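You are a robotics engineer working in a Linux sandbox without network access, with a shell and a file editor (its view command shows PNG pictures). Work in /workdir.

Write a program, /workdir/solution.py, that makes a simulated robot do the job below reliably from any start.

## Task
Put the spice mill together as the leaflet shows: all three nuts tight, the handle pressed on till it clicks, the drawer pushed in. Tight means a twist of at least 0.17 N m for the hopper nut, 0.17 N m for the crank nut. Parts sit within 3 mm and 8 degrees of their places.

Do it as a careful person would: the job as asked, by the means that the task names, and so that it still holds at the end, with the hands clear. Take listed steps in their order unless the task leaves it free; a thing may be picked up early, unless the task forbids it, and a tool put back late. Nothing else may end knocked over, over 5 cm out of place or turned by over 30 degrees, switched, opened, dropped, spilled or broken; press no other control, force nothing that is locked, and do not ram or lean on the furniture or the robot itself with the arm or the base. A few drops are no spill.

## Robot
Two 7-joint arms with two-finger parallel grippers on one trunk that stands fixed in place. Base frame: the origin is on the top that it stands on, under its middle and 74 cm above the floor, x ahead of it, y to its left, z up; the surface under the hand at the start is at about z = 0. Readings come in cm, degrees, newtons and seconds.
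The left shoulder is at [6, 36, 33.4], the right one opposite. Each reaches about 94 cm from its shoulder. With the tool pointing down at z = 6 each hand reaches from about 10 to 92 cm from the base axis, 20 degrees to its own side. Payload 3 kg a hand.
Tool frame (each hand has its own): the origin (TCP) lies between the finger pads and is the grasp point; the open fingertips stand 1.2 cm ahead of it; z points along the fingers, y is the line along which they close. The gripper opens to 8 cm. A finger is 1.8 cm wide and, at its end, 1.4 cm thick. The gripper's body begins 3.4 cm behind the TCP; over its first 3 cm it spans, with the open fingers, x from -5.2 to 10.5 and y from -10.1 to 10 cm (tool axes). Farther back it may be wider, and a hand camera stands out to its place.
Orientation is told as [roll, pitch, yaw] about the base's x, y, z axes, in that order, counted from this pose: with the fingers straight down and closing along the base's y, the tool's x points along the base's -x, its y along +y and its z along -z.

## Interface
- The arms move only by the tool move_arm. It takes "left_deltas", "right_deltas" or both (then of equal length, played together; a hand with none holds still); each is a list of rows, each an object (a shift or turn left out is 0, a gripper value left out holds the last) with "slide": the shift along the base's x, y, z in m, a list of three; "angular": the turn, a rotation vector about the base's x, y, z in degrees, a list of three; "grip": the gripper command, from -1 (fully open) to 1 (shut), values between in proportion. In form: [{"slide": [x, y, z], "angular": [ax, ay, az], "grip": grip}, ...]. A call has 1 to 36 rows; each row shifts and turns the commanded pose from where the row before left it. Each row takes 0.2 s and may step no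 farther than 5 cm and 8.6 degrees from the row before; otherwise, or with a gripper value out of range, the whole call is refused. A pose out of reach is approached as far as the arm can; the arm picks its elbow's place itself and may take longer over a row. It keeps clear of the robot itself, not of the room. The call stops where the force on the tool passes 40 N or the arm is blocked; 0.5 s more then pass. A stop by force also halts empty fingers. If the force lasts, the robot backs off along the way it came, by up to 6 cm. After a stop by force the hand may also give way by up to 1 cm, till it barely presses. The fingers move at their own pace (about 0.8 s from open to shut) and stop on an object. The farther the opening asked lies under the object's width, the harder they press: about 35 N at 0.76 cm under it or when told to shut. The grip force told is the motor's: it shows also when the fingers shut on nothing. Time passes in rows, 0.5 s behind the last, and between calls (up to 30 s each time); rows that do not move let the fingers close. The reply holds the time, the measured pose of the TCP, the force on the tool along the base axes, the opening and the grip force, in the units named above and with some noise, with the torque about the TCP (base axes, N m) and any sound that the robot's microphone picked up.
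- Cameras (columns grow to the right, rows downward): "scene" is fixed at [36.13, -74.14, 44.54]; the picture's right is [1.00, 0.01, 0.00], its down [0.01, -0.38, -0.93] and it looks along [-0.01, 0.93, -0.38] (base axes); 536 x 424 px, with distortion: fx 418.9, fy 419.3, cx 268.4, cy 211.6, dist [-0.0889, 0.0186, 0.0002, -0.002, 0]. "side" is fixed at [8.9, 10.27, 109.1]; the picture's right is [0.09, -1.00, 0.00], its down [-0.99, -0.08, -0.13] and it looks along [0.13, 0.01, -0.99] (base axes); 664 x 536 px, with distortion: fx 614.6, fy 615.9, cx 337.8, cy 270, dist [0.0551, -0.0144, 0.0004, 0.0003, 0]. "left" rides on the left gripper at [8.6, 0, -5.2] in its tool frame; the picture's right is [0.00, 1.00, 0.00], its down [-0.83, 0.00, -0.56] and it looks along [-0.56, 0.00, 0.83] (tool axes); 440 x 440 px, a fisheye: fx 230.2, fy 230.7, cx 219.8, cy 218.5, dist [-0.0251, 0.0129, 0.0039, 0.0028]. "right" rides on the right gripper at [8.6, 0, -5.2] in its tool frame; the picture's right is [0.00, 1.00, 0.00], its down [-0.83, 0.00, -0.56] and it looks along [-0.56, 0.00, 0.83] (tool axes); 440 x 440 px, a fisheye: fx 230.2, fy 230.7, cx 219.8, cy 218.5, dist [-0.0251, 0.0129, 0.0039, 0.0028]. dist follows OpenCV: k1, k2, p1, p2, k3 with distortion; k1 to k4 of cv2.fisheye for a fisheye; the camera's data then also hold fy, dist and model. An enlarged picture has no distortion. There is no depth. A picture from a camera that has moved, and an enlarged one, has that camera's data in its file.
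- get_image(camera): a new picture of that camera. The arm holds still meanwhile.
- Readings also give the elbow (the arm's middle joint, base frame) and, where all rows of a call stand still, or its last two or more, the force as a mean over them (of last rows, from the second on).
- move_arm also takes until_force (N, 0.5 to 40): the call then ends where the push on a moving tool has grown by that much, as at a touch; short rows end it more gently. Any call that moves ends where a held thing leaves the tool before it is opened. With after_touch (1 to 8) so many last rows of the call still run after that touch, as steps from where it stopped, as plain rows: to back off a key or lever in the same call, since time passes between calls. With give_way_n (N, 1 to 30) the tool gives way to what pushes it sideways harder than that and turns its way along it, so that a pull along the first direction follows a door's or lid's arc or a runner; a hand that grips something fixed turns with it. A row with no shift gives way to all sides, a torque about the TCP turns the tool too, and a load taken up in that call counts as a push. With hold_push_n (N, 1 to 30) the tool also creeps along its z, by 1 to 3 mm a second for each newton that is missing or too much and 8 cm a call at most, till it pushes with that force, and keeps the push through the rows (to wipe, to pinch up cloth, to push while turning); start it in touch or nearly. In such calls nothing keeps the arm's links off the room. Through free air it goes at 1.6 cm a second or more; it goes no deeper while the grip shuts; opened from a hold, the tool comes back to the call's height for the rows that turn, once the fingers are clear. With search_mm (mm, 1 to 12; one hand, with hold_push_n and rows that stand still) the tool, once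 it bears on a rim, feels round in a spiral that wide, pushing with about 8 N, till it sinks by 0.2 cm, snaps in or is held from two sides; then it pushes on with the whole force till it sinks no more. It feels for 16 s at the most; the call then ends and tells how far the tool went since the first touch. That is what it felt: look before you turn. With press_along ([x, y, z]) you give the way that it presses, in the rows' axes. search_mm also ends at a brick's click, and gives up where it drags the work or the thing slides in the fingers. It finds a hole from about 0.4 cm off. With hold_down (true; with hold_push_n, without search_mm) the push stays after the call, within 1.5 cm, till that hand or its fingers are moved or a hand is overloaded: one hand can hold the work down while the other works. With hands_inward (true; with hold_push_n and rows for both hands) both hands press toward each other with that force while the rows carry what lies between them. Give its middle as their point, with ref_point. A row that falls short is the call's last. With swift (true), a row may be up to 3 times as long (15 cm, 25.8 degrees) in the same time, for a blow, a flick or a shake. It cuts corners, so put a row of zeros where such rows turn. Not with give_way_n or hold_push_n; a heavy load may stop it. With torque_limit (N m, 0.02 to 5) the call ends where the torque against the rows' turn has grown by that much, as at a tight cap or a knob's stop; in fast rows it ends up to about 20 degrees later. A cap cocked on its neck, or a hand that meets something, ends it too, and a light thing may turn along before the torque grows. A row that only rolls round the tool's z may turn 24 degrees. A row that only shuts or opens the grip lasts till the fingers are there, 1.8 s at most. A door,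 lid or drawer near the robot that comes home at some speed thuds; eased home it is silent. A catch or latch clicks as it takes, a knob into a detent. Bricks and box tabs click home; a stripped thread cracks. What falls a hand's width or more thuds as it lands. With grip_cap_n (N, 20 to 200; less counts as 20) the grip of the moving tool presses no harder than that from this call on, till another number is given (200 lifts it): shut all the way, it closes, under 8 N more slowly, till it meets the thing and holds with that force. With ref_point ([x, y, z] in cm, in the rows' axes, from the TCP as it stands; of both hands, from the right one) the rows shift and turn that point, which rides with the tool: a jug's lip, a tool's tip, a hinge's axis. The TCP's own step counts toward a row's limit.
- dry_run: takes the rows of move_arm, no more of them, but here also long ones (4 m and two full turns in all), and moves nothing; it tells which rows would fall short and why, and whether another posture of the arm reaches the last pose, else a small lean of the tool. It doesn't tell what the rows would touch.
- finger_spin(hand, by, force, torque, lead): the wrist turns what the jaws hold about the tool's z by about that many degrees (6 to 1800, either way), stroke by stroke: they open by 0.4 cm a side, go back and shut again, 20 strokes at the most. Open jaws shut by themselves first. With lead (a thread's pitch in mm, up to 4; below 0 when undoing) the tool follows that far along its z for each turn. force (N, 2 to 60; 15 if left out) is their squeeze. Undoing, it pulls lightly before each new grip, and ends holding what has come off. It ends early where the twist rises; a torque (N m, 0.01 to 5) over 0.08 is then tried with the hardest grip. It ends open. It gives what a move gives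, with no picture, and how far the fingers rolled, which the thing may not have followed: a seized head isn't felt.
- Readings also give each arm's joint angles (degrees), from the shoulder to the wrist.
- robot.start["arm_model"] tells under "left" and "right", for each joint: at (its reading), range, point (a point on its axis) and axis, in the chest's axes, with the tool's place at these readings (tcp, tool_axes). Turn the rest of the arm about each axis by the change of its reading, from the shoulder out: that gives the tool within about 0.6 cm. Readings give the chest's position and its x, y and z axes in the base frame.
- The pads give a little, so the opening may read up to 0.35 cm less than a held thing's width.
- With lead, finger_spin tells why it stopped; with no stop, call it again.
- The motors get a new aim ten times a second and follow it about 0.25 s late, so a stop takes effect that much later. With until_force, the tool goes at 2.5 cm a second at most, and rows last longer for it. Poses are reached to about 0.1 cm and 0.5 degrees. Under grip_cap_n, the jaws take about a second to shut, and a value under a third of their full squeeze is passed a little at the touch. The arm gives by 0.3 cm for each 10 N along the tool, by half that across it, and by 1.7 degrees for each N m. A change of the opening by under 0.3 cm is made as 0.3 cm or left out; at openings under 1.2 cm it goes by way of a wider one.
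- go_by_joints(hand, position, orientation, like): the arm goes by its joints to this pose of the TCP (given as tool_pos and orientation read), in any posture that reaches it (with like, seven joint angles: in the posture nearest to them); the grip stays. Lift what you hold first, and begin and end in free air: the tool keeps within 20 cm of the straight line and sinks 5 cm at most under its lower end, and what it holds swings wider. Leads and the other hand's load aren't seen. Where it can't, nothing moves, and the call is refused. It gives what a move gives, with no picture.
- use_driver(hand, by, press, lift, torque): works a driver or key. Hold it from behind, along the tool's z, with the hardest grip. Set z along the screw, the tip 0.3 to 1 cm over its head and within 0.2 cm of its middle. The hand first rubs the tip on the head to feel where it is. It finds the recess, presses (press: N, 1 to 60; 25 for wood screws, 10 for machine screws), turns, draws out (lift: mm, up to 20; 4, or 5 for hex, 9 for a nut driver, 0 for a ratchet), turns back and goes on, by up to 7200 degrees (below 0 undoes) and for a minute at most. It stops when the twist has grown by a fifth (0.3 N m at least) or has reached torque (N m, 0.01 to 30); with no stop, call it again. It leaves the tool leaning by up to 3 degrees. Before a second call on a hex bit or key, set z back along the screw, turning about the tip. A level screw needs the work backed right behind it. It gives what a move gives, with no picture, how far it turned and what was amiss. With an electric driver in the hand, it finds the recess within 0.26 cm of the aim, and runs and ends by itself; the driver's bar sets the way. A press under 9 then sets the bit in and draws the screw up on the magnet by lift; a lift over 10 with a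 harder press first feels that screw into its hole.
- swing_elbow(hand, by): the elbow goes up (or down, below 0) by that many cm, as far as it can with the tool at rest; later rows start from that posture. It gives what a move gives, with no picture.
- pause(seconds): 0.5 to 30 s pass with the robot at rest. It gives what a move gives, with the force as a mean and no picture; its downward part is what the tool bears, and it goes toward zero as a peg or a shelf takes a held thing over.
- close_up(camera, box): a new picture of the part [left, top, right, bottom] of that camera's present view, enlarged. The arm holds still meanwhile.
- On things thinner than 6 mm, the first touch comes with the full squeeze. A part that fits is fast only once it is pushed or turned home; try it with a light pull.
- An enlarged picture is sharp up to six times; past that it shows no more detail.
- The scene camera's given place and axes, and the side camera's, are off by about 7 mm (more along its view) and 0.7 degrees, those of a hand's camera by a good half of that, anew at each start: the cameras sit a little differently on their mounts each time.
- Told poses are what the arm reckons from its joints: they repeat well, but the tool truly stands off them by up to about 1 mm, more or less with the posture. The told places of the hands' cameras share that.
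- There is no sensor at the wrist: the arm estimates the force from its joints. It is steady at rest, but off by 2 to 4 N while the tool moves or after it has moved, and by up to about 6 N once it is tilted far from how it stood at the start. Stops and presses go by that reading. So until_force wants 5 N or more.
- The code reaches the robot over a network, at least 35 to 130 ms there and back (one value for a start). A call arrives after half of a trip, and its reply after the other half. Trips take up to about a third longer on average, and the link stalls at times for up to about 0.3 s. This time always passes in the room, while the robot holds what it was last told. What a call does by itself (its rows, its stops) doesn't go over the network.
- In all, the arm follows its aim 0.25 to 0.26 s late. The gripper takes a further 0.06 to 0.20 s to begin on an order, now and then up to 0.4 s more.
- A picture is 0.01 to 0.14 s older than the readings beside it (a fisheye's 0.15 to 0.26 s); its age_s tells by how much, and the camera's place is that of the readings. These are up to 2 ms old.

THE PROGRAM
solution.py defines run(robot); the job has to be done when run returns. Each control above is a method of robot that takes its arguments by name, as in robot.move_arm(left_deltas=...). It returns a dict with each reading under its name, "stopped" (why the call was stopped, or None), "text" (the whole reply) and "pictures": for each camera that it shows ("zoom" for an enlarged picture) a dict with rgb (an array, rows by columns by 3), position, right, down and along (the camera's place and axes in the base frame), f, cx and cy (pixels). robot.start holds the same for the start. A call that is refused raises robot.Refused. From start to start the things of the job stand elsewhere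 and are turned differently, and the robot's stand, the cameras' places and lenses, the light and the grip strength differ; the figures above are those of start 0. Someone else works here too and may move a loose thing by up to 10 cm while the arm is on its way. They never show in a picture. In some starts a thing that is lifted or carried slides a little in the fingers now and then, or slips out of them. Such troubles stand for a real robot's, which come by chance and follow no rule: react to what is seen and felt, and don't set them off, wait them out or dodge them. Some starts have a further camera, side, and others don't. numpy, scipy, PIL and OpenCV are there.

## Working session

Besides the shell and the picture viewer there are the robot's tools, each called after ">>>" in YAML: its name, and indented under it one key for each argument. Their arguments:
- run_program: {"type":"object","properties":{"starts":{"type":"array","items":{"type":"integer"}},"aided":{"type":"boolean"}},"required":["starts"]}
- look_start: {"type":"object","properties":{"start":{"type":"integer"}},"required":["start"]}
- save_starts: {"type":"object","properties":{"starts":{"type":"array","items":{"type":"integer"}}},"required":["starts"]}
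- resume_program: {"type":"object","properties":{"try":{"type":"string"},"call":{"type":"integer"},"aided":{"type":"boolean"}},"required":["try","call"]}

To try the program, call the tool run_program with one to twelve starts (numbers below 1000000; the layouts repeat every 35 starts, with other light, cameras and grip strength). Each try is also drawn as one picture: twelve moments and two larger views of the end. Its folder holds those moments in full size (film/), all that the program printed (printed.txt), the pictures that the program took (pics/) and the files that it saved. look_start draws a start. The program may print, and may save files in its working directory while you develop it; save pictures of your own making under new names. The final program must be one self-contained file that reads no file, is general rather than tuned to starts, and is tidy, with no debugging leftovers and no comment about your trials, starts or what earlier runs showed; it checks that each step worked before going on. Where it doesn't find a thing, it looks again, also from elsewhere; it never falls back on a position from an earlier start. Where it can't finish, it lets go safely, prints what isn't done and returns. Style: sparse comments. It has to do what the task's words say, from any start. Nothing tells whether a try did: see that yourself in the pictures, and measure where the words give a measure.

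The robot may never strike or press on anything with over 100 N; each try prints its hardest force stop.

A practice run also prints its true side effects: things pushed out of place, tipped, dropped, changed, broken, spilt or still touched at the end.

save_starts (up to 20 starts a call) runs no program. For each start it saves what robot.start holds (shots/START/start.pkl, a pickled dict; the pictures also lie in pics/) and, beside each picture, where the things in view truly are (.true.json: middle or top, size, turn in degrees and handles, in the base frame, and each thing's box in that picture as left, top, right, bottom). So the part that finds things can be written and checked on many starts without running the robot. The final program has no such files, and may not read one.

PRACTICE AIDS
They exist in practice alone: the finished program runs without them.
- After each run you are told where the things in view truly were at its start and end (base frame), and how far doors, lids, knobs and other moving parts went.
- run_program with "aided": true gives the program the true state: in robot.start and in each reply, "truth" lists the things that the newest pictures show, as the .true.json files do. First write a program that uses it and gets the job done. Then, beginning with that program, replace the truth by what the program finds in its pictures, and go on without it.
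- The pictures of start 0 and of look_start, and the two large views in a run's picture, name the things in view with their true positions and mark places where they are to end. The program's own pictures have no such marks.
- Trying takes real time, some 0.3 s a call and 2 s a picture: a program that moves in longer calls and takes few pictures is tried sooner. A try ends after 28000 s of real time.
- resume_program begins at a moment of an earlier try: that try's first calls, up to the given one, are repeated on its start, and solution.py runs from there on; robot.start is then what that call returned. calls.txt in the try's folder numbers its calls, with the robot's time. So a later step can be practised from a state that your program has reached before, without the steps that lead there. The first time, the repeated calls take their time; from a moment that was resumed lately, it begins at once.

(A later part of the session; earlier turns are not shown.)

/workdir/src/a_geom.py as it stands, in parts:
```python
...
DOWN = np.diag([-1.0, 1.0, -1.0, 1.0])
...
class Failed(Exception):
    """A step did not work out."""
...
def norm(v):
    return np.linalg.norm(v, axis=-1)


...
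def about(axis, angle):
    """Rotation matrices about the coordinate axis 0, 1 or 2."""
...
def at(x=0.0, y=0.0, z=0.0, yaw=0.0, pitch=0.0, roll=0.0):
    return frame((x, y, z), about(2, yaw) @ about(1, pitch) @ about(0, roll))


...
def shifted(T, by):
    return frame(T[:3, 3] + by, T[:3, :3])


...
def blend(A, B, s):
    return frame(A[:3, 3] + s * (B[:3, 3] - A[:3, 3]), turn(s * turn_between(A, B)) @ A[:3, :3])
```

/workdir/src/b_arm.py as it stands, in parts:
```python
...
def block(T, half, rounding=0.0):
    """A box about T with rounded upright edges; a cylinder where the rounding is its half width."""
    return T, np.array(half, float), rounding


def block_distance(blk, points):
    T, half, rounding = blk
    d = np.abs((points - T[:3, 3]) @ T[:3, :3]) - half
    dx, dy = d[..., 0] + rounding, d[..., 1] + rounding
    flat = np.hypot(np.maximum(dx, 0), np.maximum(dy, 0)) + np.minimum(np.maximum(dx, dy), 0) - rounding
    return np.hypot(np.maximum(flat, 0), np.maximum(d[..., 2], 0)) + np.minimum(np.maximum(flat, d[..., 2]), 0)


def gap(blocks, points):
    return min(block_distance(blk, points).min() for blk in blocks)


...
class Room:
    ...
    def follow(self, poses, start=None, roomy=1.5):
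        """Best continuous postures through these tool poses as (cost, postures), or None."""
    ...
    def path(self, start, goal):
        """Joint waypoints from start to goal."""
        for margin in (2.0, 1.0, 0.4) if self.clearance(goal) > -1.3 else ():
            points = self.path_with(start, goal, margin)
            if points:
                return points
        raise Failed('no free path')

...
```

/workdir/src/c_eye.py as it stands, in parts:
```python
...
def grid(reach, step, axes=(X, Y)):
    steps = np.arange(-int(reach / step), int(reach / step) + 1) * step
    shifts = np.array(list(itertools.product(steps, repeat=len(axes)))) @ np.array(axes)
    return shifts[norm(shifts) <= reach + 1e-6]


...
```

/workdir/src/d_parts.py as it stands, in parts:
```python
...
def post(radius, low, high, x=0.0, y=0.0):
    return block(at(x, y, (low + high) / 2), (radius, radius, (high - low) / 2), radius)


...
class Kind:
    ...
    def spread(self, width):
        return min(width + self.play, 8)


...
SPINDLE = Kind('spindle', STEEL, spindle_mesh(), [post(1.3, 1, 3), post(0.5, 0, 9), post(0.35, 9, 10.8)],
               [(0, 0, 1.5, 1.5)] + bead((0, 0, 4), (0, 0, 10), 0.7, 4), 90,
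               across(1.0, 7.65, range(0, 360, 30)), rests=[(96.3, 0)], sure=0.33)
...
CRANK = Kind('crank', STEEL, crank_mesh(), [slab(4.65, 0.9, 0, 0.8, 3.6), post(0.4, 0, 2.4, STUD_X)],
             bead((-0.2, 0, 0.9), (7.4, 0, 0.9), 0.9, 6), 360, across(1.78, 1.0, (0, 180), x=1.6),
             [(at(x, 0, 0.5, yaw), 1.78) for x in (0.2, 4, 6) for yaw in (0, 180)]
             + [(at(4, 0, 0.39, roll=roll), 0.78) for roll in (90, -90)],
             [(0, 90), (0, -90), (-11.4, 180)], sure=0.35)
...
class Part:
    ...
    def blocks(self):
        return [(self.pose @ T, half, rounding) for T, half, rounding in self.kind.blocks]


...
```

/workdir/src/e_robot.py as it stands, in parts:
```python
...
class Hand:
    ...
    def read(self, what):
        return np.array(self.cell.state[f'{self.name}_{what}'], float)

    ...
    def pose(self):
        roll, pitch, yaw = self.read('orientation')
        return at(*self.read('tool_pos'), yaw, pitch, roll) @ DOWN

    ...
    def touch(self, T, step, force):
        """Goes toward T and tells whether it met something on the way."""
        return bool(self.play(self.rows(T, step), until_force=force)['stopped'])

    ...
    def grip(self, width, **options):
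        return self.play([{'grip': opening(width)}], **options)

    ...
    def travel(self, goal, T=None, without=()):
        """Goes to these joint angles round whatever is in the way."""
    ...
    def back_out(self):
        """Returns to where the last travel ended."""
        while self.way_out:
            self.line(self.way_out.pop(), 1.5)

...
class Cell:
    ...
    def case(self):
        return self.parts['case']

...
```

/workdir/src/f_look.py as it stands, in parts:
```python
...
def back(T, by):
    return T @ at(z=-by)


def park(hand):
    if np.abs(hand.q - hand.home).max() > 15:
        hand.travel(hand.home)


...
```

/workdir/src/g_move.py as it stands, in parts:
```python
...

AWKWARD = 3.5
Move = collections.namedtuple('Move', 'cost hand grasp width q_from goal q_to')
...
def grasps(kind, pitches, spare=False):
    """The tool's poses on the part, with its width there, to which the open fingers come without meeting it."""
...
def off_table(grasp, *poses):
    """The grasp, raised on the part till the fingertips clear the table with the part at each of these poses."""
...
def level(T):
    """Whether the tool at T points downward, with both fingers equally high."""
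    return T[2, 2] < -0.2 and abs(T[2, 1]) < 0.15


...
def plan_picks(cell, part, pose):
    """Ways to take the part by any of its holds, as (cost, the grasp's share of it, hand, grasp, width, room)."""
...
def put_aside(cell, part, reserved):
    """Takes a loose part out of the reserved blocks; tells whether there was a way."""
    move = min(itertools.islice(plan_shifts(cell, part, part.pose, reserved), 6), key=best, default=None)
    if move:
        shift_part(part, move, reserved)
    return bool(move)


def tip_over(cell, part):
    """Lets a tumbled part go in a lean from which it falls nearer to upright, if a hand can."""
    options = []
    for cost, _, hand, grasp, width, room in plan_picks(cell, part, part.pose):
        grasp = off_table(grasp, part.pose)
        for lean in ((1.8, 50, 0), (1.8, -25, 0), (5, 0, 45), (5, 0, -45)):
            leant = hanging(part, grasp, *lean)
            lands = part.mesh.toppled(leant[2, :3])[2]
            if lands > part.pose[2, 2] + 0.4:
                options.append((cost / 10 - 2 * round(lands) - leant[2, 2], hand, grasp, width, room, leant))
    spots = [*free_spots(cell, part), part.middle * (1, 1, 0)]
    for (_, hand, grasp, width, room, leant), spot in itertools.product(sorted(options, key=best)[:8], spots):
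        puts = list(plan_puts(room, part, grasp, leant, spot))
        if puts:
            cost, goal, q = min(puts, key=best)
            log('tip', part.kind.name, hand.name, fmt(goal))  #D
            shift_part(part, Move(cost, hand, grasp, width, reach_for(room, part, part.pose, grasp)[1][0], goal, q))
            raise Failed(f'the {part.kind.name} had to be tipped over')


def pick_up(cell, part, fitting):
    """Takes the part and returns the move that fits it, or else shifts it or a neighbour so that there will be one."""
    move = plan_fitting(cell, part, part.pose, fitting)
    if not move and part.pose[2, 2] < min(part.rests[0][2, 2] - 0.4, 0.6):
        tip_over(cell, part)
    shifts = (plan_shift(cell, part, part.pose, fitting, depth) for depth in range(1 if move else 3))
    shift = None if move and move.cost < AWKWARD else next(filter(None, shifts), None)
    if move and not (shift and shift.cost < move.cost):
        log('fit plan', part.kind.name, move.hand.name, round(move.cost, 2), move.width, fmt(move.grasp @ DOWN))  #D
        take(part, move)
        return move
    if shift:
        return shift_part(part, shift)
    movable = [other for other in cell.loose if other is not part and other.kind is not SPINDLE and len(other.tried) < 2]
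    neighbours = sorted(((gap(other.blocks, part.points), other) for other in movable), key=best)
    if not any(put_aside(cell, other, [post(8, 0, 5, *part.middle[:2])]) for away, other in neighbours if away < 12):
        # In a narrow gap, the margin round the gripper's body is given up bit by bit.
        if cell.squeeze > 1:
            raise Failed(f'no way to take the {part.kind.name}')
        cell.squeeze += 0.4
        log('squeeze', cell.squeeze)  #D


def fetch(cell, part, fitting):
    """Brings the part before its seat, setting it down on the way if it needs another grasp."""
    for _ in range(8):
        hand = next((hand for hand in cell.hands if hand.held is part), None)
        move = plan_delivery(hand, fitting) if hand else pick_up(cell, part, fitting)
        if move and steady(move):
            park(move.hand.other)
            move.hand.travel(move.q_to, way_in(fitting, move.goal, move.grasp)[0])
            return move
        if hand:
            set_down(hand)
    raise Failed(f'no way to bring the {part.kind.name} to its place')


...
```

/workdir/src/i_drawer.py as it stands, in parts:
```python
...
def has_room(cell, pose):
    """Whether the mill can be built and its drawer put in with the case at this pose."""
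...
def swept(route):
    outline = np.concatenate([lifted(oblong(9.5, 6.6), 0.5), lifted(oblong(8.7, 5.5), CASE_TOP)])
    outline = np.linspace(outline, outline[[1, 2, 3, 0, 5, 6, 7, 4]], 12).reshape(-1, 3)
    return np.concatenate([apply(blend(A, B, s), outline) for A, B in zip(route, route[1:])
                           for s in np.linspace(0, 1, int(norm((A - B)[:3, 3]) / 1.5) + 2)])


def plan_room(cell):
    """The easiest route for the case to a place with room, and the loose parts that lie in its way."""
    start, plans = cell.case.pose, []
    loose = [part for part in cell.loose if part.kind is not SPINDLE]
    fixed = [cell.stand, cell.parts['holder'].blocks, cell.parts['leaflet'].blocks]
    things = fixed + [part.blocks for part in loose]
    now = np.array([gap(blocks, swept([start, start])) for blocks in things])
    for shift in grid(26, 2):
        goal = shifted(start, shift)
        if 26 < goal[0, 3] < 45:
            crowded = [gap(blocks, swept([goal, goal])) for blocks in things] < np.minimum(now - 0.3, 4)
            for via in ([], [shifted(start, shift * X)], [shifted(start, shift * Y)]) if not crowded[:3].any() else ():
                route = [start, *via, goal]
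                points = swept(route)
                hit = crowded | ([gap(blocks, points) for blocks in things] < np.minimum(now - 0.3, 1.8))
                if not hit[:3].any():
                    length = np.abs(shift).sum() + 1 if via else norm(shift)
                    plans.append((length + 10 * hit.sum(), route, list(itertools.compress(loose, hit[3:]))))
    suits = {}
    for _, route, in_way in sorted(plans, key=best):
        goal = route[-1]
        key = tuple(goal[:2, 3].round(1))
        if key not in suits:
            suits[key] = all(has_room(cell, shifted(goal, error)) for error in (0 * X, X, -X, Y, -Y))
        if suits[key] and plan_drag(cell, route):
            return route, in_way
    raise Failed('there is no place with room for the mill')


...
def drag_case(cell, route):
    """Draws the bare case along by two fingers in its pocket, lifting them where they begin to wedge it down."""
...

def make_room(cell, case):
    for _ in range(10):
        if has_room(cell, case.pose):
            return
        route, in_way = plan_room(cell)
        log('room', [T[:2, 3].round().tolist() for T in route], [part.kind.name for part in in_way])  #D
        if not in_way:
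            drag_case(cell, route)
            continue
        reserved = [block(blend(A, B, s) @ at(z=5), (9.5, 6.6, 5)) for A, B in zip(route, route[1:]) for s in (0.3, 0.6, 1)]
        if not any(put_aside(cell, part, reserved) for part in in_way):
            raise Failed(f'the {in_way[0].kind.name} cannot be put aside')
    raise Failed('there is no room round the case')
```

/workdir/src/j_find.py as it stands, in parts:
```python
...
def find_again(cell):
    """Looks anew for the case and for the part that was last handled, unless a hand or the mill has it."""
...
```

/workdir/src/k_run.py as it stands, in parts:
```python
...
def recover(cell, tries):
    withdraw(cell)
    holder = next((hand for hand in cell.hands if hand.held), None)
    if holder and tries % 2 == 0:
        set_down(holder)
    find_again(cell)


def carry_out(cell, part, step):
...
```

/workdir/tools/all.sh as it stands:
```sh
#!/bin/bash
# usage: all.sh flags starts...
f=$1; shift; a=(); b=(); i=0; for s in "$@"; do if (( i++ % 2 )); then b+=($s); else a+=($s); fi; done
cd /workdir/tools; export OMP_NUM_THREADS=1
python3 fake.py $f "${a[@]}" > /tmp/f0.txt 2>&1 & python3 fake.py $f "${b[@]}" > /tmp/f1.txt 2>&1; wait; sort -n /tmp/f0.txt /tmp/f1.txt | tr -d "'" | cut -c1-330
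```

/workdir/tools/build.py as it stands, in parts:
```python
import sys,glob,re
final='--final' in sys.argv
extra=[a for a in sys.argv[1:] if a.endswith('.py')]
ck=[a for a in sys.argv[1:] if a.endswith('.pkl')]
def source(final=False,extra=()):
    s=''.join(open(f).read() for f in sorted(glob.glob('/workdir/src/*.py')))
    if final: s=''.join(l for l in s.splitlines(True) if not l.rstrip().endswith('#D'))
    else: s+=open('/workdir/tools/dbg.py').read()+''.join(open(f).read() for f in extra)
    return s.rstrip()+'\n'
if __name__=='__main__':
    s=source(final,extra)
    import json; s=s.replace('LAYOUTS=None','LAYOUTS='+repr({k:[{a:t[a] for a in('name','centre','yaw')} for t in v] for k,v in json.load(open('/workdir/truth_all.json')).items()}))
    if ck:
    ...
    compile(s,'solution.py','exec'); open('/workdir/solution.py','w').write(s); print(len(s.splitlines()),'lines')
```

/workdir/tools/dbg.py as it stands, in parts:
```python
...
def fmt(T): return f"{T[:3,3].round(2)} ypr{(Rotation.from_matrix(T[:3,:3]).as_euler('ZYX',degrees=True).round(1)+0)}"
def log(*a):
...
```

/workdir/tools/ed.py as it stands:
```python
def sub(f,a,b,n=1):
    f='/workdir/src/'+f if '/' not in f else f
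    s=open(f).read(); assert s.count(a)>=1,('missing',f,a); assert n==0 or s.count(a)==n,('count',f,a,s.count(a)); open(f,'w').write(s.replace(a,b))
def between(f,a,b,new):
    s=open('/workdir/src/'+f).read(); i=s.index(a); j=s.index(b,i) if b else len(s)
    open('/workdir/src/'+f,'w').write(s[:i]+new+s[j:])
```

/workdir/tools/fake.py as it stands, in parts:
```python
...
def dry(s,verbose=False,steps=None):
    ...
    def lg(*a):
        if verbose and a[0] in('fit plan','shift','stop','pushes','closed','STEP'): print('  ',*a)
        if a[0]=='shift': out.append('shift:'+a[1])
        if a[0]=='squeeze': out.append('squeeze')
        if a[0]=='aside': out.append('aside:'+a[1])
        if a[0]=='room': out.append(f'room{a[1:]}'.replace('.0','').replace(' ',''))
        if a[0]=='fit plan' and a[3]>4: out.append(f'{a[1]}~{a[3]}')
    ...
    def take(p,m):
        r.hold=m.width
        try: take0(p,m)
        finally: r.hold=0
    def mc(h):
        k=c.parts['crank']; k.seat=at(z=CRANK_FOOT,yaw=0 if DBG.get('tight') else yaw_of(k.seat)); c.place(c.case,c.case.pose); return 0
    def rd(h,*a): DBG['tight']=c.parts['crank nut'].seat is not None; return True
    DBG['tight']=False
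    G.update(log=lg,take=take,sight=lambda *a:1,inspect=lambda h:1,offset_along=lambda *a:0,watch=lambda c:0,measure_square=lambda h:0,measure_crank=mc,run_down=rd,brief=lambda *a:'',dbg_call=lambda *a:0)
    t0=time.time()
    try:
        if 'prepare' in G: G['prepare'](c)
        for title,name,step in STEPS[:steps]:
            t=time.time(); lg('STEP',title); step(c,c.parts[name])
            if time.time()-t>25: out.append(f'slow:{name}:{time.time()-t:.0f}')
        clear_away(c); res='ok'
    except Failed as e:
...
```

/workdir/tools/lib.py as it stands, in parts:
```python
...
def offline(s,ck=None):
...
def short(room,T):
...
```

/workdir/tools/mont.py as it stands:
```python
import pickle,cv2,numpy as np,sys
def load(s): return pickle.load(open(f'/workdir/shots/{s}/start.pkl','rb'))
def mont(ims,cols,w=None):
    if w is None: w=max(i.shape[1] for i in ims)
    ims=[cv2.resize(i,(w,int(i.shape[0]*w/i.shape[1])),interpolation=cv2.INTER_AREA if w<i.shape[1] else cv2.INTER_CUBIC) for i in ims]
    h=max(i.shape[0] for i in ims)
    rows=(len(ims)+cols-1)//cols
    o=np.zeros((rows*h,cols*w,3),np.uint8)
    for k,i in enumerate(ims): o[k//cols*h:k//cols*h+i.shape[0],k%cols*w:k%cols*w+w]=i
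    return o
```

```bash
cd /workdir; python3 - <<'E'
import sys; sys.path.insert(0,'tools')
from ed import *
sub('i_drawer.py',"< np.minimum(now - 0.3, 4)","< np.minimum(now - 0.3, wanted)")
sub('i_drawer.py',"""    for shift in grid(26, 2):
""","""    wanted = [4, 2.3, 4] + [4] * len(loose)
    for shift in grid(26, 2):
""")
sub('i_drawer.py',"""            return route, in_way
    raise Failed('there is no place with room for the mill')
""","""            return route, in_way
    return None, []
""")
sub('i_drawer.py',"""        log('room', [T[:2, 3].round().tolist() for T in route], [part.kind.name for part in in_way])  #D
""","""        if not route:
            return
        log('room', [T[:2, 3].round().tolist() for T in route], [part.kind.name for part in in_way])  #D
""")
sub('i_drawer.py','''"""The easiest route for the case to a place with room, and the loose parts that lie in its way."""''','''"""The easiest route for the case to a place with room, or None, and the loose parts that lie in its way."""''')
sub('g_move.py',"""def pick_up(cell, part, fitting):""",'''def plan_push(cell, part):
    """The best way to push the part toward open table with shut fingers, as (cost, hand, poses, posture), or None."""
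    things, plans = cell.blocks((part,)) + cell.stand, []
    rooms = [(hand, hand.room(0, (part,), alone=True)) for hand in cell.hands]
    middle = part.middle * (1, 1, 0) + 0.5 * Z

    def freedom(point):
        return np.mean([min(gap(things, point[None] + h * Z), 14) for h in (0, 7)])

    for direction in range(0, 360, 30):
        way = about(2, direction) @ X
        gain = freedom(middle + PUSH * way) - freedom(middle)
        if gain < 2 or gap(things, np.linspace(part.points + 2 * way, part.points + PUSH * way, 4)) < 0.3:
            continue
        behind = next(middle - s * way for s in np.arange(2, 12, 0.3) if gap(part.blocks, middle[None] - s * way) > 2)
        for (hand, room), yaw, pitch in itertools.product(rooms, range(0, 360, 90), (0, -20, -32, 25, 45)):
            start = at(*behind[:2], 1.75, direction + yaw, pitch) @ DOWN
            end = shifted(start, (PUSH + 1) * way)
            poses = [back(start, 5), start, end, shifted(back(end, 5), -way)]
            plan = room.follow(poses)
            if plan:
                plans.append((plan[0] - gain / 2, hand, poses, plan[1][0]))
    return min(plans, key=best, default=None)


def push_out(part, plan):
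    _, hand, (above, start, end, away), q = plan
    log('push', part.kind.name, hand.name, fmt(start @ DOWN), fmt(end @ DOWN))  #D
    hand.cell.suspect = part
    park(hand.other)
    hand.grip(0)
    hand.travel(q, above)
    if not hand.touch(start, 0.5, 10):
        hand.touch(end, 0.4, 12)
        part.pose = shifted(part.pose, (hand.pose - start)[:3, 3] * (0.85, 0.85, 0))
    hand.way_out = [shifted(away, (hand.pose - end)[:3, 3])]
    hand.back_out()
    find_again(hand.cell)


def pick_up(cell, part, fitting):''')
sub('g_move.py',"AWKWARD = 3.5","AWKWARD, PUSH = 3.5, 6.0")
between('g_move.py',"    if not any(put_aside(cell, other, [post(8","def fetch",'''    if any(put_aside(cell, other, [post(8, 0, 5, *part.middle[:2])]) for away, other in neighbours if away < 12):
        return None
    push = part.kind is not SPINDLE and part.pose[2, 3] < 5 and plan_push(cell, part)
    if push:
        return push_out(part, push)
    # In a narrow gap, the margin round the gripper's body is given up bit by bit.
    if cell.squeeze > 1:
        raise Failed(f'no way to take the {part.kind.name}')
    cell.squeeze += 0.4
    log('squeeze', cell.squeeze)  #D


''')
s=open('tools/fake.py').read()
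s=s.replace("if a[0]=='aside'","if a[0]=='push': out.append('push:'+a[1])\n        if a[0]=='aside'").replace("G.update(log=lg,","G.update(log=lg,find_again=lambda c:0,").replace("'pushes'","'push'")
open('tools/fake.py','w').write(s)
E
time tools/all.sh -v 2 11 | grep -v STEP | cut -c1-200
```

```text
                                     ~~~~^^^^^^^^^^^^^^^^^
   closed 0.5439999999999062  [ 0.   -9.75  3.34] ypr[-90.  45.   0.]
   fit plan burr ring left 2.34 4.2 [ 0.   -0.25  2.6 ] ypr[-90.  45.   0.]
   fit plan collar left 1.46 2.35 [-0.06  0.1   1.64] ypr[120.  20.   0.]
   fit plan crank nut right 2.12 2.4 [0.  0.  1.4] ypr[-40.   0.   0.]
   fit plan crank right 0.71 1.78 [1.6 0.  1.4] ypr[0. 0. 0.]
   fit plan drawer left 2.95 1.74 [ 0.   -2.14  1.69] ypr[-90.  15.   0.]
   fit plan handle left 3.21 2.6 [-0.35  0.    2.3 ] ypr[180.  90.   0.]
   fit plan hopper left 2.41 1.8 [-0.12  0.    4.63] ypr[180.  20.   0.]
   fit plan hopper nut right 0.58 2.4 [0.  0.  1.4] ypr[-40.   0.   0.]
   fit plan hopper nut right 2.26 2.4 [0.  0.  1.4] ypr[-100.    0.    0.]
   fit plan spindle left 0.87 1.0 [0.1  0.06 7.98] ypr[30. 20.  0.]
   push crank left [ 17.3  -26.12   1.75] ypr[-150.  -32.    0.] [ 20.8  -32.18   1.75] ypr[-150.  -32.    0.]
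   shift crank right 3.88 [ 24.22 -39.74   1.7 ] ypr[-78.  40.   0.] [ 38.89 -28.2    0.  ] ypr[-30.   0.   0.]
   shift drawer right 0.2 [ 40.05 -28.99   2.65] ypr[-15.   0.   0.] [ 50.84 -42.36   0.  ] ypr[120.   0.   0.]
   shift hopper left 3.0 [18.55 45.09  4.62] ypr[19. 50.  0.] [28. 44.  0.] ypr[180.   0.   0.]
   shift hopper nut left 3.05 [  7.6  -12.27   1.64] ypr[145. -20.   0.] [ 46. -28.   0.] ypr[180.   0.   0.]
   shift hopper nut right 0.3 [25.66 12.1   1.54] ypr[ 1. 10.  0.] [42. -2.  0.] ypr[150.   0.   0.]
   stop left [29.11 23.86 14.1 ] ypr[75. 90.  0.] [ -5.  23. -18. 151.  53. 100.   2.] 45 [27.3  17.1  16.85] ypr[30.  0.  0.]
  File "/workdir/tools/fake.py", line 45, in dry
  File "src", line 2110, in make_room
Traceback (most recent call last):
lib.Failed: the crank cannot be put aside
2 ok ["room([[39,19],[27,19],[27,17]],[hoppernut])", shift:hopper nut, room([[39,19],[27,19],[27,17]],[]), shift:hopper, shift:hopper nut, push:crank, shift:crank]  67s 3535deg
11 FAIL room round the case: the crank cannot be put aside ["room([[27,-1],[33,-7]],[crank,drawer])", shift:drawer, "room([[27,-1],[33,-7]],[crank])"]  43s 115deg
real	1m7.359s
user	1m44.440s
sys	0m1.195s
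```

```bash
cd /workdir; python3 - <<'E'
import sys,re; sys.path.insert(0,'tools')
from ed import *
s=open('src/g_move.py').read()
a=s.index('def plan_push('); b=s.index('def pick_up(')
push=s[a:b]; s=s[:a]+s[b:]
push=push.replace("def plan_push(cell, part):","def plan_push(cell, part, reserved):")
push=push.replace("min(gap(things, point[None] + h * Z), 14)","min(gap([*things, *reserved], point[None] + h * Z), 14)")
push=push.replace("plan[0] - gain / 2,","plan[0] - gain / 2 + norm(behind - middle) / 2,")
push=push.replace('''def push_out(part, plan):
    _, hand, (above, start, end, away), q = plan
''','''def push_out(cell, part, reserved=()):
    """Pushes a part that no hand can take; tells whether there was a way."""
    plan = part.kind is not SPINDLE and part.pose[2, 3] < 5 and plan_push(cell, part, reserved)
    if not plan:
        return False
    _, hand, (above, start, end, away), q = plan
''').replace("hand.cell.suspect","cell.suspect").replace("    find_again(hand.cell)\n","    find_again(cell)\n    return True\n")
s=s.replace('def tip_over(',push+'def tip_over(')
s=s.replace('''    if any(put_aside(cell, other, [post(8, 0, 5, *part.middle[:2])]) for away, other in neighbours if away < 12):
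        return None
    push = part.kind is not SPINDLE and part.pose[2, 3] < 5 and plan_push(cell, part)
    if push:
        return push_out(part, push)
    # In a narrow gap, the margin round the gripper's body is given up bit by bit.
    if cell.squeeze > 1:
        raise Failed(f'no way to take the {part.kind.name}')
    cell.squeeze += 0.4
    log('squeeze', cell.squeeze)  #D
''','''    reserved = [post(8, 0, 5, *part.middle[:2])]
    if not any(put_aside(cell, other, reserved) for away, other in neighbours if away < 12) and not push_out(cell, part):
        # In a narrow gap, the margin round the gripper's body is given up bit by bit.
        if cell.squeeze > 1:
            raise Failed(f'no way to take the {part.kind.name}')
        cell.squeeze += 0.4
        log('squeeze', cell.squeeze)  #D
''')
open('src/g_move.py','w').write(s)
between('i_drawer.py',"def make_room",None,'''def make_room(cell, case):
    """Moves the case if the drawer would not go in where it stands, as far as that can be done."""
    for _ in range(12):
        route, in_way = (None, []) if has_room(cell, case.pose) else plan_room(cell)
        if not route:
            return
        log('room', [T[:2, 3].round().tolist() for T in route], [part.kind.name for part in in_way])  #D
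        reserved = [block(blend(A, B, s) @ at(z=5), (9.5, 6.6, 5)) for A, B in zip(route, route[1:]) for s in (0.3, 0.6, 1)]
        if not in_way:
            drag_case(cell, route)
        elif not any(clear(cell, part, reserved) for clear in (put_aside, push_out) for part in in_way):
            return
''')
E
time tools/all.sh -v 2 11 | grep  'push\|^[0-9]' | cut -c1-300
```

```text
Still running in the background as job /tmp/bash_jobs.1000/cedc0fd582ec (pid 9254).
```

```bash
cat /tmp/f0.txt /tmp/f1.txt | cut -c1-200 | tail -30; kill -- -$(cat /tmp/bash_jobs.1000/cedc0fd582ec/pid)
```

```text
   shift hopper nut right 0.3 [25.66 12.1   1.54] ypr[ 1. 10.  0.] [42. -2.  0.] ypr[150.   0.   0.]
   STEP spindle in its bearing
   fit plan spindle left 0.87 1.0 [0.1  0.06 7.98] ypr[30. 20.  0.]
   STEP burr ring in its pocket
   fit plan burr ring left 2.34 4.2 [ 0.   -0.25  2.6 ] ypr[-90.  45.   0.]
   STEP hopper on the case
   shift hopper left 3.0 [18.55 45.09  4.62] ypr[19. 50.  0.] [28. 44.  0.] ypr[180.   0.   0.]
   fit plan hopper left 2.41 1.8 [-0.12  0.    4.63] ypr[180.  20.   0.]
   STEP first hopper nut tight
   shift hopper nut left 3.05 [  7.6  -12.27   1.64] ypr[145. -20.   0.] [ 46. -28.   0.] ypr[180.   0.   0.]
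   fit plan hopper nut right 2.26 2.4 [0.  0.  1.4] ypr[-100.    0.    0.]
   STEP second hopper nut tight
   fit plan hopper nut right 0.58 2.4 [0.  0.  1.4] ypr[-40.   0.   0.]
   STEP collar on the spindle
   fit plan collar left 1.46 2.35 [-0.06  0.1   1.64] ypr[120.  20.   0.]
   STEP crank on the square
   push crank left [ 17.3  -26.12   1.75] ypr[-150.  -32.    0.] [ 20.8  -32.18   1.75] ypr[-150.  -32.    0.]
   shift crank right 3.88 [ 24.22 -39.74   1.7 ] ypr[-78.  40.   0.] [ 38.89 -28.2    0.  ] ypr[-30.   0.   0.]
   fit plan crank right 0.71 1.78 [1.6 0.  1.4] ypr[0. 0. 0.]
   STEP crank nut tight
   fit plan crank nut right 2.12 2.4 [0.  0.  1.4] ypr[-40.   0.   0.]
   stop left [29.11 23.86 14.1 ] ypr[75. 90.  0.] [ -5.  23. -18. 151.  53. 100.   2.] 45 [27.3  17.1  16.85] ypr[30.  0.  0.]
   STEP crank along the case
   STEP handle pressed on
   fit plan handle left 3.21 2.6 [-0.35  0.    2.3 ] ypr[180.  90.   0.]
   STEP crank still along the case
   STEP drawer pushed in
   fit plan drawer left 2.95 1.74 [ 0.   -2.14  1.69] ypr[-90.  15.   0.]
   closed 0.5439999999999062  [ 0.   -9.75  3.34] ypr[-90.  45.   0.]
2 ok ["room([[39,19],[27,19],[27,17]],['hoppernut'])", 'shift:hopper nut', 'room([[39,19],[27,19],[27,17]],[])', 'shift:hopper', 'shift:hopper nut', 'push:crank', 'shift:crank']  65s 3535deg
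```

```bash
cd /workdir/tools; cat > t_a.py <<'E'
from lib import *
import time
c=offline(11); t=time.time()
route,inw=plan_room(c); print([T[:2,3].round() for T in route],[p.kind.name for p in inw],time.time()-t)
reserved = [block(blend(A, B, s) @ at(z=5), (9.5, 6.6, 5)) for A, B in zip(route, route[1:]) for s in (0.3, 0.6, 1)]
p=c.parts['crank']; c.parts['drawer'].pose=at(40,-45)
print(gap(p.blocks,swept([route[-1]]*2)))
t=time.time(); print(len(plan_picks(c,p,p.pose)),time.time()-t)
t=time.time(); pl=plan_push(c,p,reserved); print(pl and (pl[0],pl[1].name,fmt(pl[2][1]@DOWN),fmt(pl[2][2]@DOWN)),time.time()-t)
for h in c.hands:
  for g,w in grasps(CRANK,range(0,360,10),True):
    if level(p.pose@g):
        T=p.pose@off_table(g,p.pose); r=short(h.room(CRANK.spread(w),(p,),alone=True),T)
        if h.name=='right' and abs(g[0,3]-4)<.5: print(h.name,fmt(g@DOWN),r)
E
OMP_NUM_THREADS=1 timeout 300 python3 t_a.py | cut -c1-200 | head -40
```

```text
[array([27., -1.]), array([33., -7.])] ['crank', 'drawer'] 18.51384687423706
3.1643238160679625
0 2.1523351669311523
None 0.03298830986022949
right [4.   0.   0.85] ypr[0. 0. 0.] blk[21.5 15.8  1.4]:link6#42:-1.2
right [4.06 0.   0.84] ypr[ 0. 10.  0.] blk[21.5 15.8  1.4]:link6#42:-1.5
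right [4.12 0.   0.83] ypr[ 0. 20.  0.] blk[21.5 15.8  1.4]:link6#42:-1.8
right [4.18 0.   0.8 ] ypr[ 0. 30.  0.] blk[21.5 15.8  1.4]:link6#38:-2.2
right [4.22 0.   0.77] ypr[ 0. 40.  0.] blk[21.5 15.8  1.4]:link6#38:-2.7
right [4.27 0.   0.72] ypr[ 0. 50.  0.] blk[21.5 15.8  1.4]:link6#38:-3.3
right [3.73 0.   0.72] ypr[  0. -50.   0.] blk[0.4 0.4 0.9]:link6#19:-4.3
right [3.78 0.   0.77] ypr[  0. -40.   0.] blk[0.4 0.4 0.9]:link6#19:-2.9
right [3.82 0.   0.8 ] ypr[  0. -30.   0.] blk[1.3 1.3 1. ]:link6#51:-2.4
right [3.88 0.   0.83] ypr[  0. -20.   0.] blk[0.5 0.5 4.5]:link6#51:-1.6
right [3.94 0.   0.84] ypr[  0. -10.   0.] blk[8.7 5.5 4.3]:link6#22:-1.2
right [4.   0.   0.85] ypr[180.   0.   0.] blk[21.5 15.8  1.4]:link6#43:-1.2
right [3.94 0.   0.84] ypr[180.  10.   0.] blk[8.7 5.5 4.3]:link6#27:-1.2
right [3.88 0.   0.83] ypr[180.  20.   0.] blk[8.7 5.5 4.3]:link6#27:-1.6
right [3.82 0.   0.8 ] ypr[180.  30.   0.] blk[8.7 5.5 4.3]:link6#38:-1.8
right [3.78 0.   0.77] ypr[180.  40.   0.] blk[0.4 0.4 0.9]:link6#19:-2.9
right [3.73 0.   0.72] ypr[180.  50.   0.] blk[0.4 0.4 0.9]:link6#19:-4.3
right [ 4.27 -0.    0.72] ypr[180. -50.   0.] blk[21.5 15.8  1.4]:link6#28:-3.3
right [ 4.22 -0.    0.77] ypr[180. -40.   0.] blk[21.5 15.8  1.4]:link6#28:-2.7
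right [ 4.18 -0.    0.8 ] ypr[180. -30.   0.] blk[21.5 15.8  1.4]:link6#28:-2.2
right [ 4.12 -0.    0.83] ypr[180. -20.   0.] blk[21.5 15.8  1.4]:link6#43:-1.8
right [ 4.06 -0.    0.84] ypr[180. -10.   0.] blk[21.5 15.8  1.4]:link6#43:-1.5
```

```bash
cd /workdir; python3 - <<'E'
import sys,re; sys.path.insert(0,'tools')
from ed import *
between('g_move.py',"def plan_push(","def push_out(",'''def plan_push(cell, part, reserved):
    """The best way to push the part toward open table with shut fingers, as (cost, hand, poses, posture), or None."""
    things, plans = cell.blocks((part,)) + cell.stand, []
    rooms = [(hand, hand.room(0, (part,), alone=True)) for hand in cell.hands]
    middle = part.middle * (1, 1, 0) + 0.5 * Z

    def crowding(point):
        return np.log(sum(np.exp(-block_distance(blk, point + 3 * Z) / 3) for blk in (*things, *reserved)))

    for direction in range(0, 360, 30):
        way = about(2, direction) @ X
        gain = crowding(middle) - crowding(middle + PUSH * way)
        if gain < 0 or gap(things, np.linspace(part.points + 2 * way, part.points + PUSH * way, 4)) < 0.3:
            continue
        behind = next(middle - s * way for s in np.arange(2, 12, 0.3) if gap(part.blocks, middle[None] - s * way) > 2)
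        cost = norm(behind - middle) / 2 - 2 * gain - 3 * bool(plan_picks(cell, part, shifted(part.pose, PUSH * way)))
        for (hand, room), yaw, pitch in itertools.product(rooms, range(0, 360, 45), (0, -20, -32, 25, 45)):
            start = at(*behind[:2], 1.75, direction + yaw, pitch) @ DOWN
            end = shifted(start, (PUSH + 1) * way)
            poses = [back(start, 5), start, end, shifted(back(end, 5), -way)]
            plan = room.follow(poses)
            if plan:
                plans.append((cost + plan[0] + yaw % 90 / 30, hand, poses, plan[1][0]))
    return min(plans, key=best, default=None)


''')
E
time timeout 500 tools/all.sh -v 2 11 | grep  'push\|^[0-9]' | cut -c1-300
```

```text
real	8m20.005s
user	1m21.721s
sys	0m0.437s
```

```bash
pkill -f fake.py; cut -c1-250 /tmp/f0.txt | grep 'push \|^[0-9]'; cd /workdir/tools; OMP_NUM_THREADS=1 timeout 150 python3 -u fake.py -v 11 | cut -c1-200
```

```text
   push crank left [ 17.3  -26.12   1.75] ypr[-150.  -32.    0.] [ 20.8  -32.18   1.75] ypr[-150.  -32.    0.]
2 ok ["room([[39,19],[27,19],[27,17]],['hoppernut'])", 'shift:hopper nut', 'room([[39,19],[27,19],[27,17]],[])', 'slow:case:25', 'shift:hopper', 'shift:hopper nut', 'push:crank', 'shift:crank']  82s 3535deg
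   STEP room round the case
   shift drawer right 0.2 [ 40.05 -28.99   2.65] ypr[-15.   0.   0.] [ 50.84 -42.36   0.  ] ypr[120.   0.   0.]
   STEP spindle in its bearing
   fit plan spindle left 0.54 1.0 [0. 0. 8.] ypr[90.  0.  0.]
   STEP burr ring in its pocket
   fit plan burr ring left 1.68 4.2 [ 0.   -0.25  2.6 ] ypr[-90.  45.   0.]
   STEP hopper on the case
   fit plan hopper right 2.43 7.0 [0.   0.   4.75] ypr[-40.   0.   0.]
   STEP first hopper nut tight
   fit plan hopper nut left 1.22 2.4 [0.  0.  1.4] ypr[140.   0.   0.]
   STEP second hopper nut tight
   fit plan hopper nut left 1.04 2.4 [0.  0.  1.4] ypr[160.   0.   0.]
   STEP collar on the spindle
   fit plan collar left 1.63 2.35 [0.02 0.12 1.64] ypr[80. 20.  0.]
   STEP crank on the square
   push crank right [46.55 -2.46  1.75] ypr[150.  25.   0.] [43.05 -8.52  1.75] ypr[150.  25.   0.]
   fit plan crank right 1.43 1.78 [ 1.6 -0.   1.4] ypr[180.   0.   0.]
   STEP crank nut tight
   fit plan crank nut left 1.38 2.4 [0.  0.  1.4] ypr[20.  0.  0.]
   stop left [33.46  0.71 14.1 ] ypr[-165.  -60.    0.] [  13.   27.   19.  115.   32.   86. -148.] 45 [26.7  -1.1  16.85] ypr[15.  0.  0.]
   STEP crank along the case
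   STEP handle pressed on
   shift handle right 2.7 [ 26.18 -36.91   1.7 ] ypr[19. 36.  0.] [ 37.74 -24.     1.48] ypr[  0.  86. 180.]
   fit plan handle left 2.31 2.6 [-0.34  0.    2.36] ypr[180.  80.   0.]
   STEP crank still along the case
   STEP drawer pushed in
```

```bash
cd /workdir; python3 - <<'E'
import sys,re; sys.path.insert(0,'tools')
from ed import *
between('i_drawer.py',"def plan_room(cell):","    suits = {}",'''def plan_room(cell, stuck):
    """The easiest route for the case to a place with room, or None, and the loose parts that lie in its way."""
    start, plans = cell.case.pose, []
    loose = [part for part in cell.loose if part.kind is not SPINDLE and part not in stuck]
    low = [blk for part in (cell.parts['holder'], *stuck) for blk in part.blocks]
    things = [cell.stand + cell.parts['leaflet'].blocks, low] + [part.blocks for part in loose]
    now = np.array([gap(blocks, swept([start, start])) for blocks in things])
    wanted = np.minimum(now - 0.3, [4, 2.3] + [4] * len(loose))
    for shift in grid(26, 2):
        goal = shifted(start, shift)
        if 26 < goal[0, 3] < 45:
            crowded = [gap(blocks, swept([goal, goal])) for blocks in things] < wanted
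            for via in ([], [shifted(start, shift * X)], [shifted(start, shift * Y)]) if not crowded[:2].any() else ():
                route = [start, *via, goal]
                points = swept(route)
                hit = crowded | ([gap(blocks, points) for blocks in things] < np.minimum(wanted, 1.8))
                if not hit[:2].any():
                    length = np.abs(shift).sum() + 1 if via else norm(shift)
                    plans.append((length + 10 * hit.sum(), route, list(itertools.compress(loose, hit[2:]))))
''')
sub('i_drawer.py',"""    for _ in range(12):
        route, in_way = (None, []) if has_room(cell, case.pose) else plan_room(cell)
""","""    stuck = []
    for _ in range(12):
        route, in_way = (None, []) if has_room(cell, case.pose) else plan_room(cell, stuck)
""")
sub('i_drawer.py',"""for part in in_way):
            return
""","""for part in in_way):
            stuck += in_way
""")
sub('g_move.py',"""        if gain < 0 or gap(things, np.linspace(part.points + 2 * way, part.points + PUSH * way, 4)) < 0.3:
            continue
""","""        if gain < -0.5 * (not reserved) or gap(things, part.points + np.linspace(2, PUSH, 4)[:, None, None] * way) < 0.3:
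            continue
""")
E
cd tools;  OMP_NUM_THREADS=1 timeout 250 python3 -u fake.py -v 11 | grep -v STEP | cut -c1-300
```

```text
   shift drawer right 0.2 [ 40.05 -28.99   2.65] ypr[-15.   0.   0.] [ 50.84 -42.36   0.  ] ypr[120.   0.   0.]
   fit plan spindle left 0.43 1.0 [-0.06  0.1   7.98] ypr[120.  20.   0.]
   fit plan burr ring left 1.64 4.2 [ 0.   -0.25  2.6 ] ypr[-90.  45.   0.]
   fit plan hopper right 2.04 1.8 [-0.12 -0.    4.63] ypr[180.  20.   0.]
   fit plan hopper nut left 1.56 2.4 [0.  0.  1.4] ypr[120.   0.   0.]
   fit plan hopper nut left 1.08 2.4 [0.  0.  1.4] ypr[160.   0.   0.]
   fit plan collar left 1.27 2.35 [0.06 0.1  1.64] ypr[60. 20.  0.]
11 FAIL crank on the square: no way to take the crank ["room([[27,-1],[33,-7]],['crank','drawer'])", 'shift:drawer', "room([[27,-1],[33,-7]],['crank'])", 'room([[27,-1],[33,-7]],[])', 'slow:case:66', 'squeeze', 'squeeze', 'squeeze']  107s 1675degTraceback (most recent call last):
  File "src", line 1695, in fit_crank
  File "src", line 1622, in drop_in
  File "src", line 1556, in fetch
  File "src", line 1547, in pick_up
lib.Failed: no way to take the crank
```

```bash
cd /workdir; wc -l src/*.py tools/*.py; ls runs | tail -20
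```

```text
    95 src/a_geom.py
   247 src/b_arm.py
   296 src/c_eye.py
   201 src/d_parts.py
   203 src/e_robot.py
   154 src/f_look.py
   411 src/g_move.py
   312 src/h_steps.py
   193 src/i_drawer.py
   233 src/j_find.py
    77 src/k_run.py
    56 tools/base.py
    15 tools/build.py
    30 tools/bundle.py
   116 tools/dbg.py
   101 tools/dims.py
     6 tools/ed.py
    55 tools/fake.py
    31 tools/kin.py
    57 tools/lib.py
    12 tools/m.py
    26 tools/map.py
    10 tools/mont.py
    19 tools/ov_arm.py
    14 tools/t_a.py
    17 tools/t_b.py
    19 tools/t_cal.py
    19 tools/t_case.py
    29 tools/t_col.py
    12 tools/t_d.py
    34 tools/t_find.py
     7 tools/t_find2.py
     9 tools/t_find3.py
    12 tools/t_fing.py
     7 tools/t_g.py
    21 tools/t_level.py
     7 tools/t_plan.py
    27 tools/t_r.py
    14 tools/t_room.py
    14 tools/t_w.py
     7 tools/x_0.py
    38 tools/x_1.py
    31 tools/x_2.py
    18 tools/x_3.py
     3 tools/x_4.py
     6 tools/x_5.py
    17 tools/x_6.py
    21 tools/x_7.py
    44 tools/x_cal.py
    45 tools/x_explore.py
  3448 total
040_start29
040_start4
041_start0
041_start13
041_start16
041_start2
041_start20
041_start29
041_start4
042_start0
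043_start0
043_start16
043_start18
043_start2
043_start20
043_start3
043_start4
044_start16
045_start16
046_start16
```

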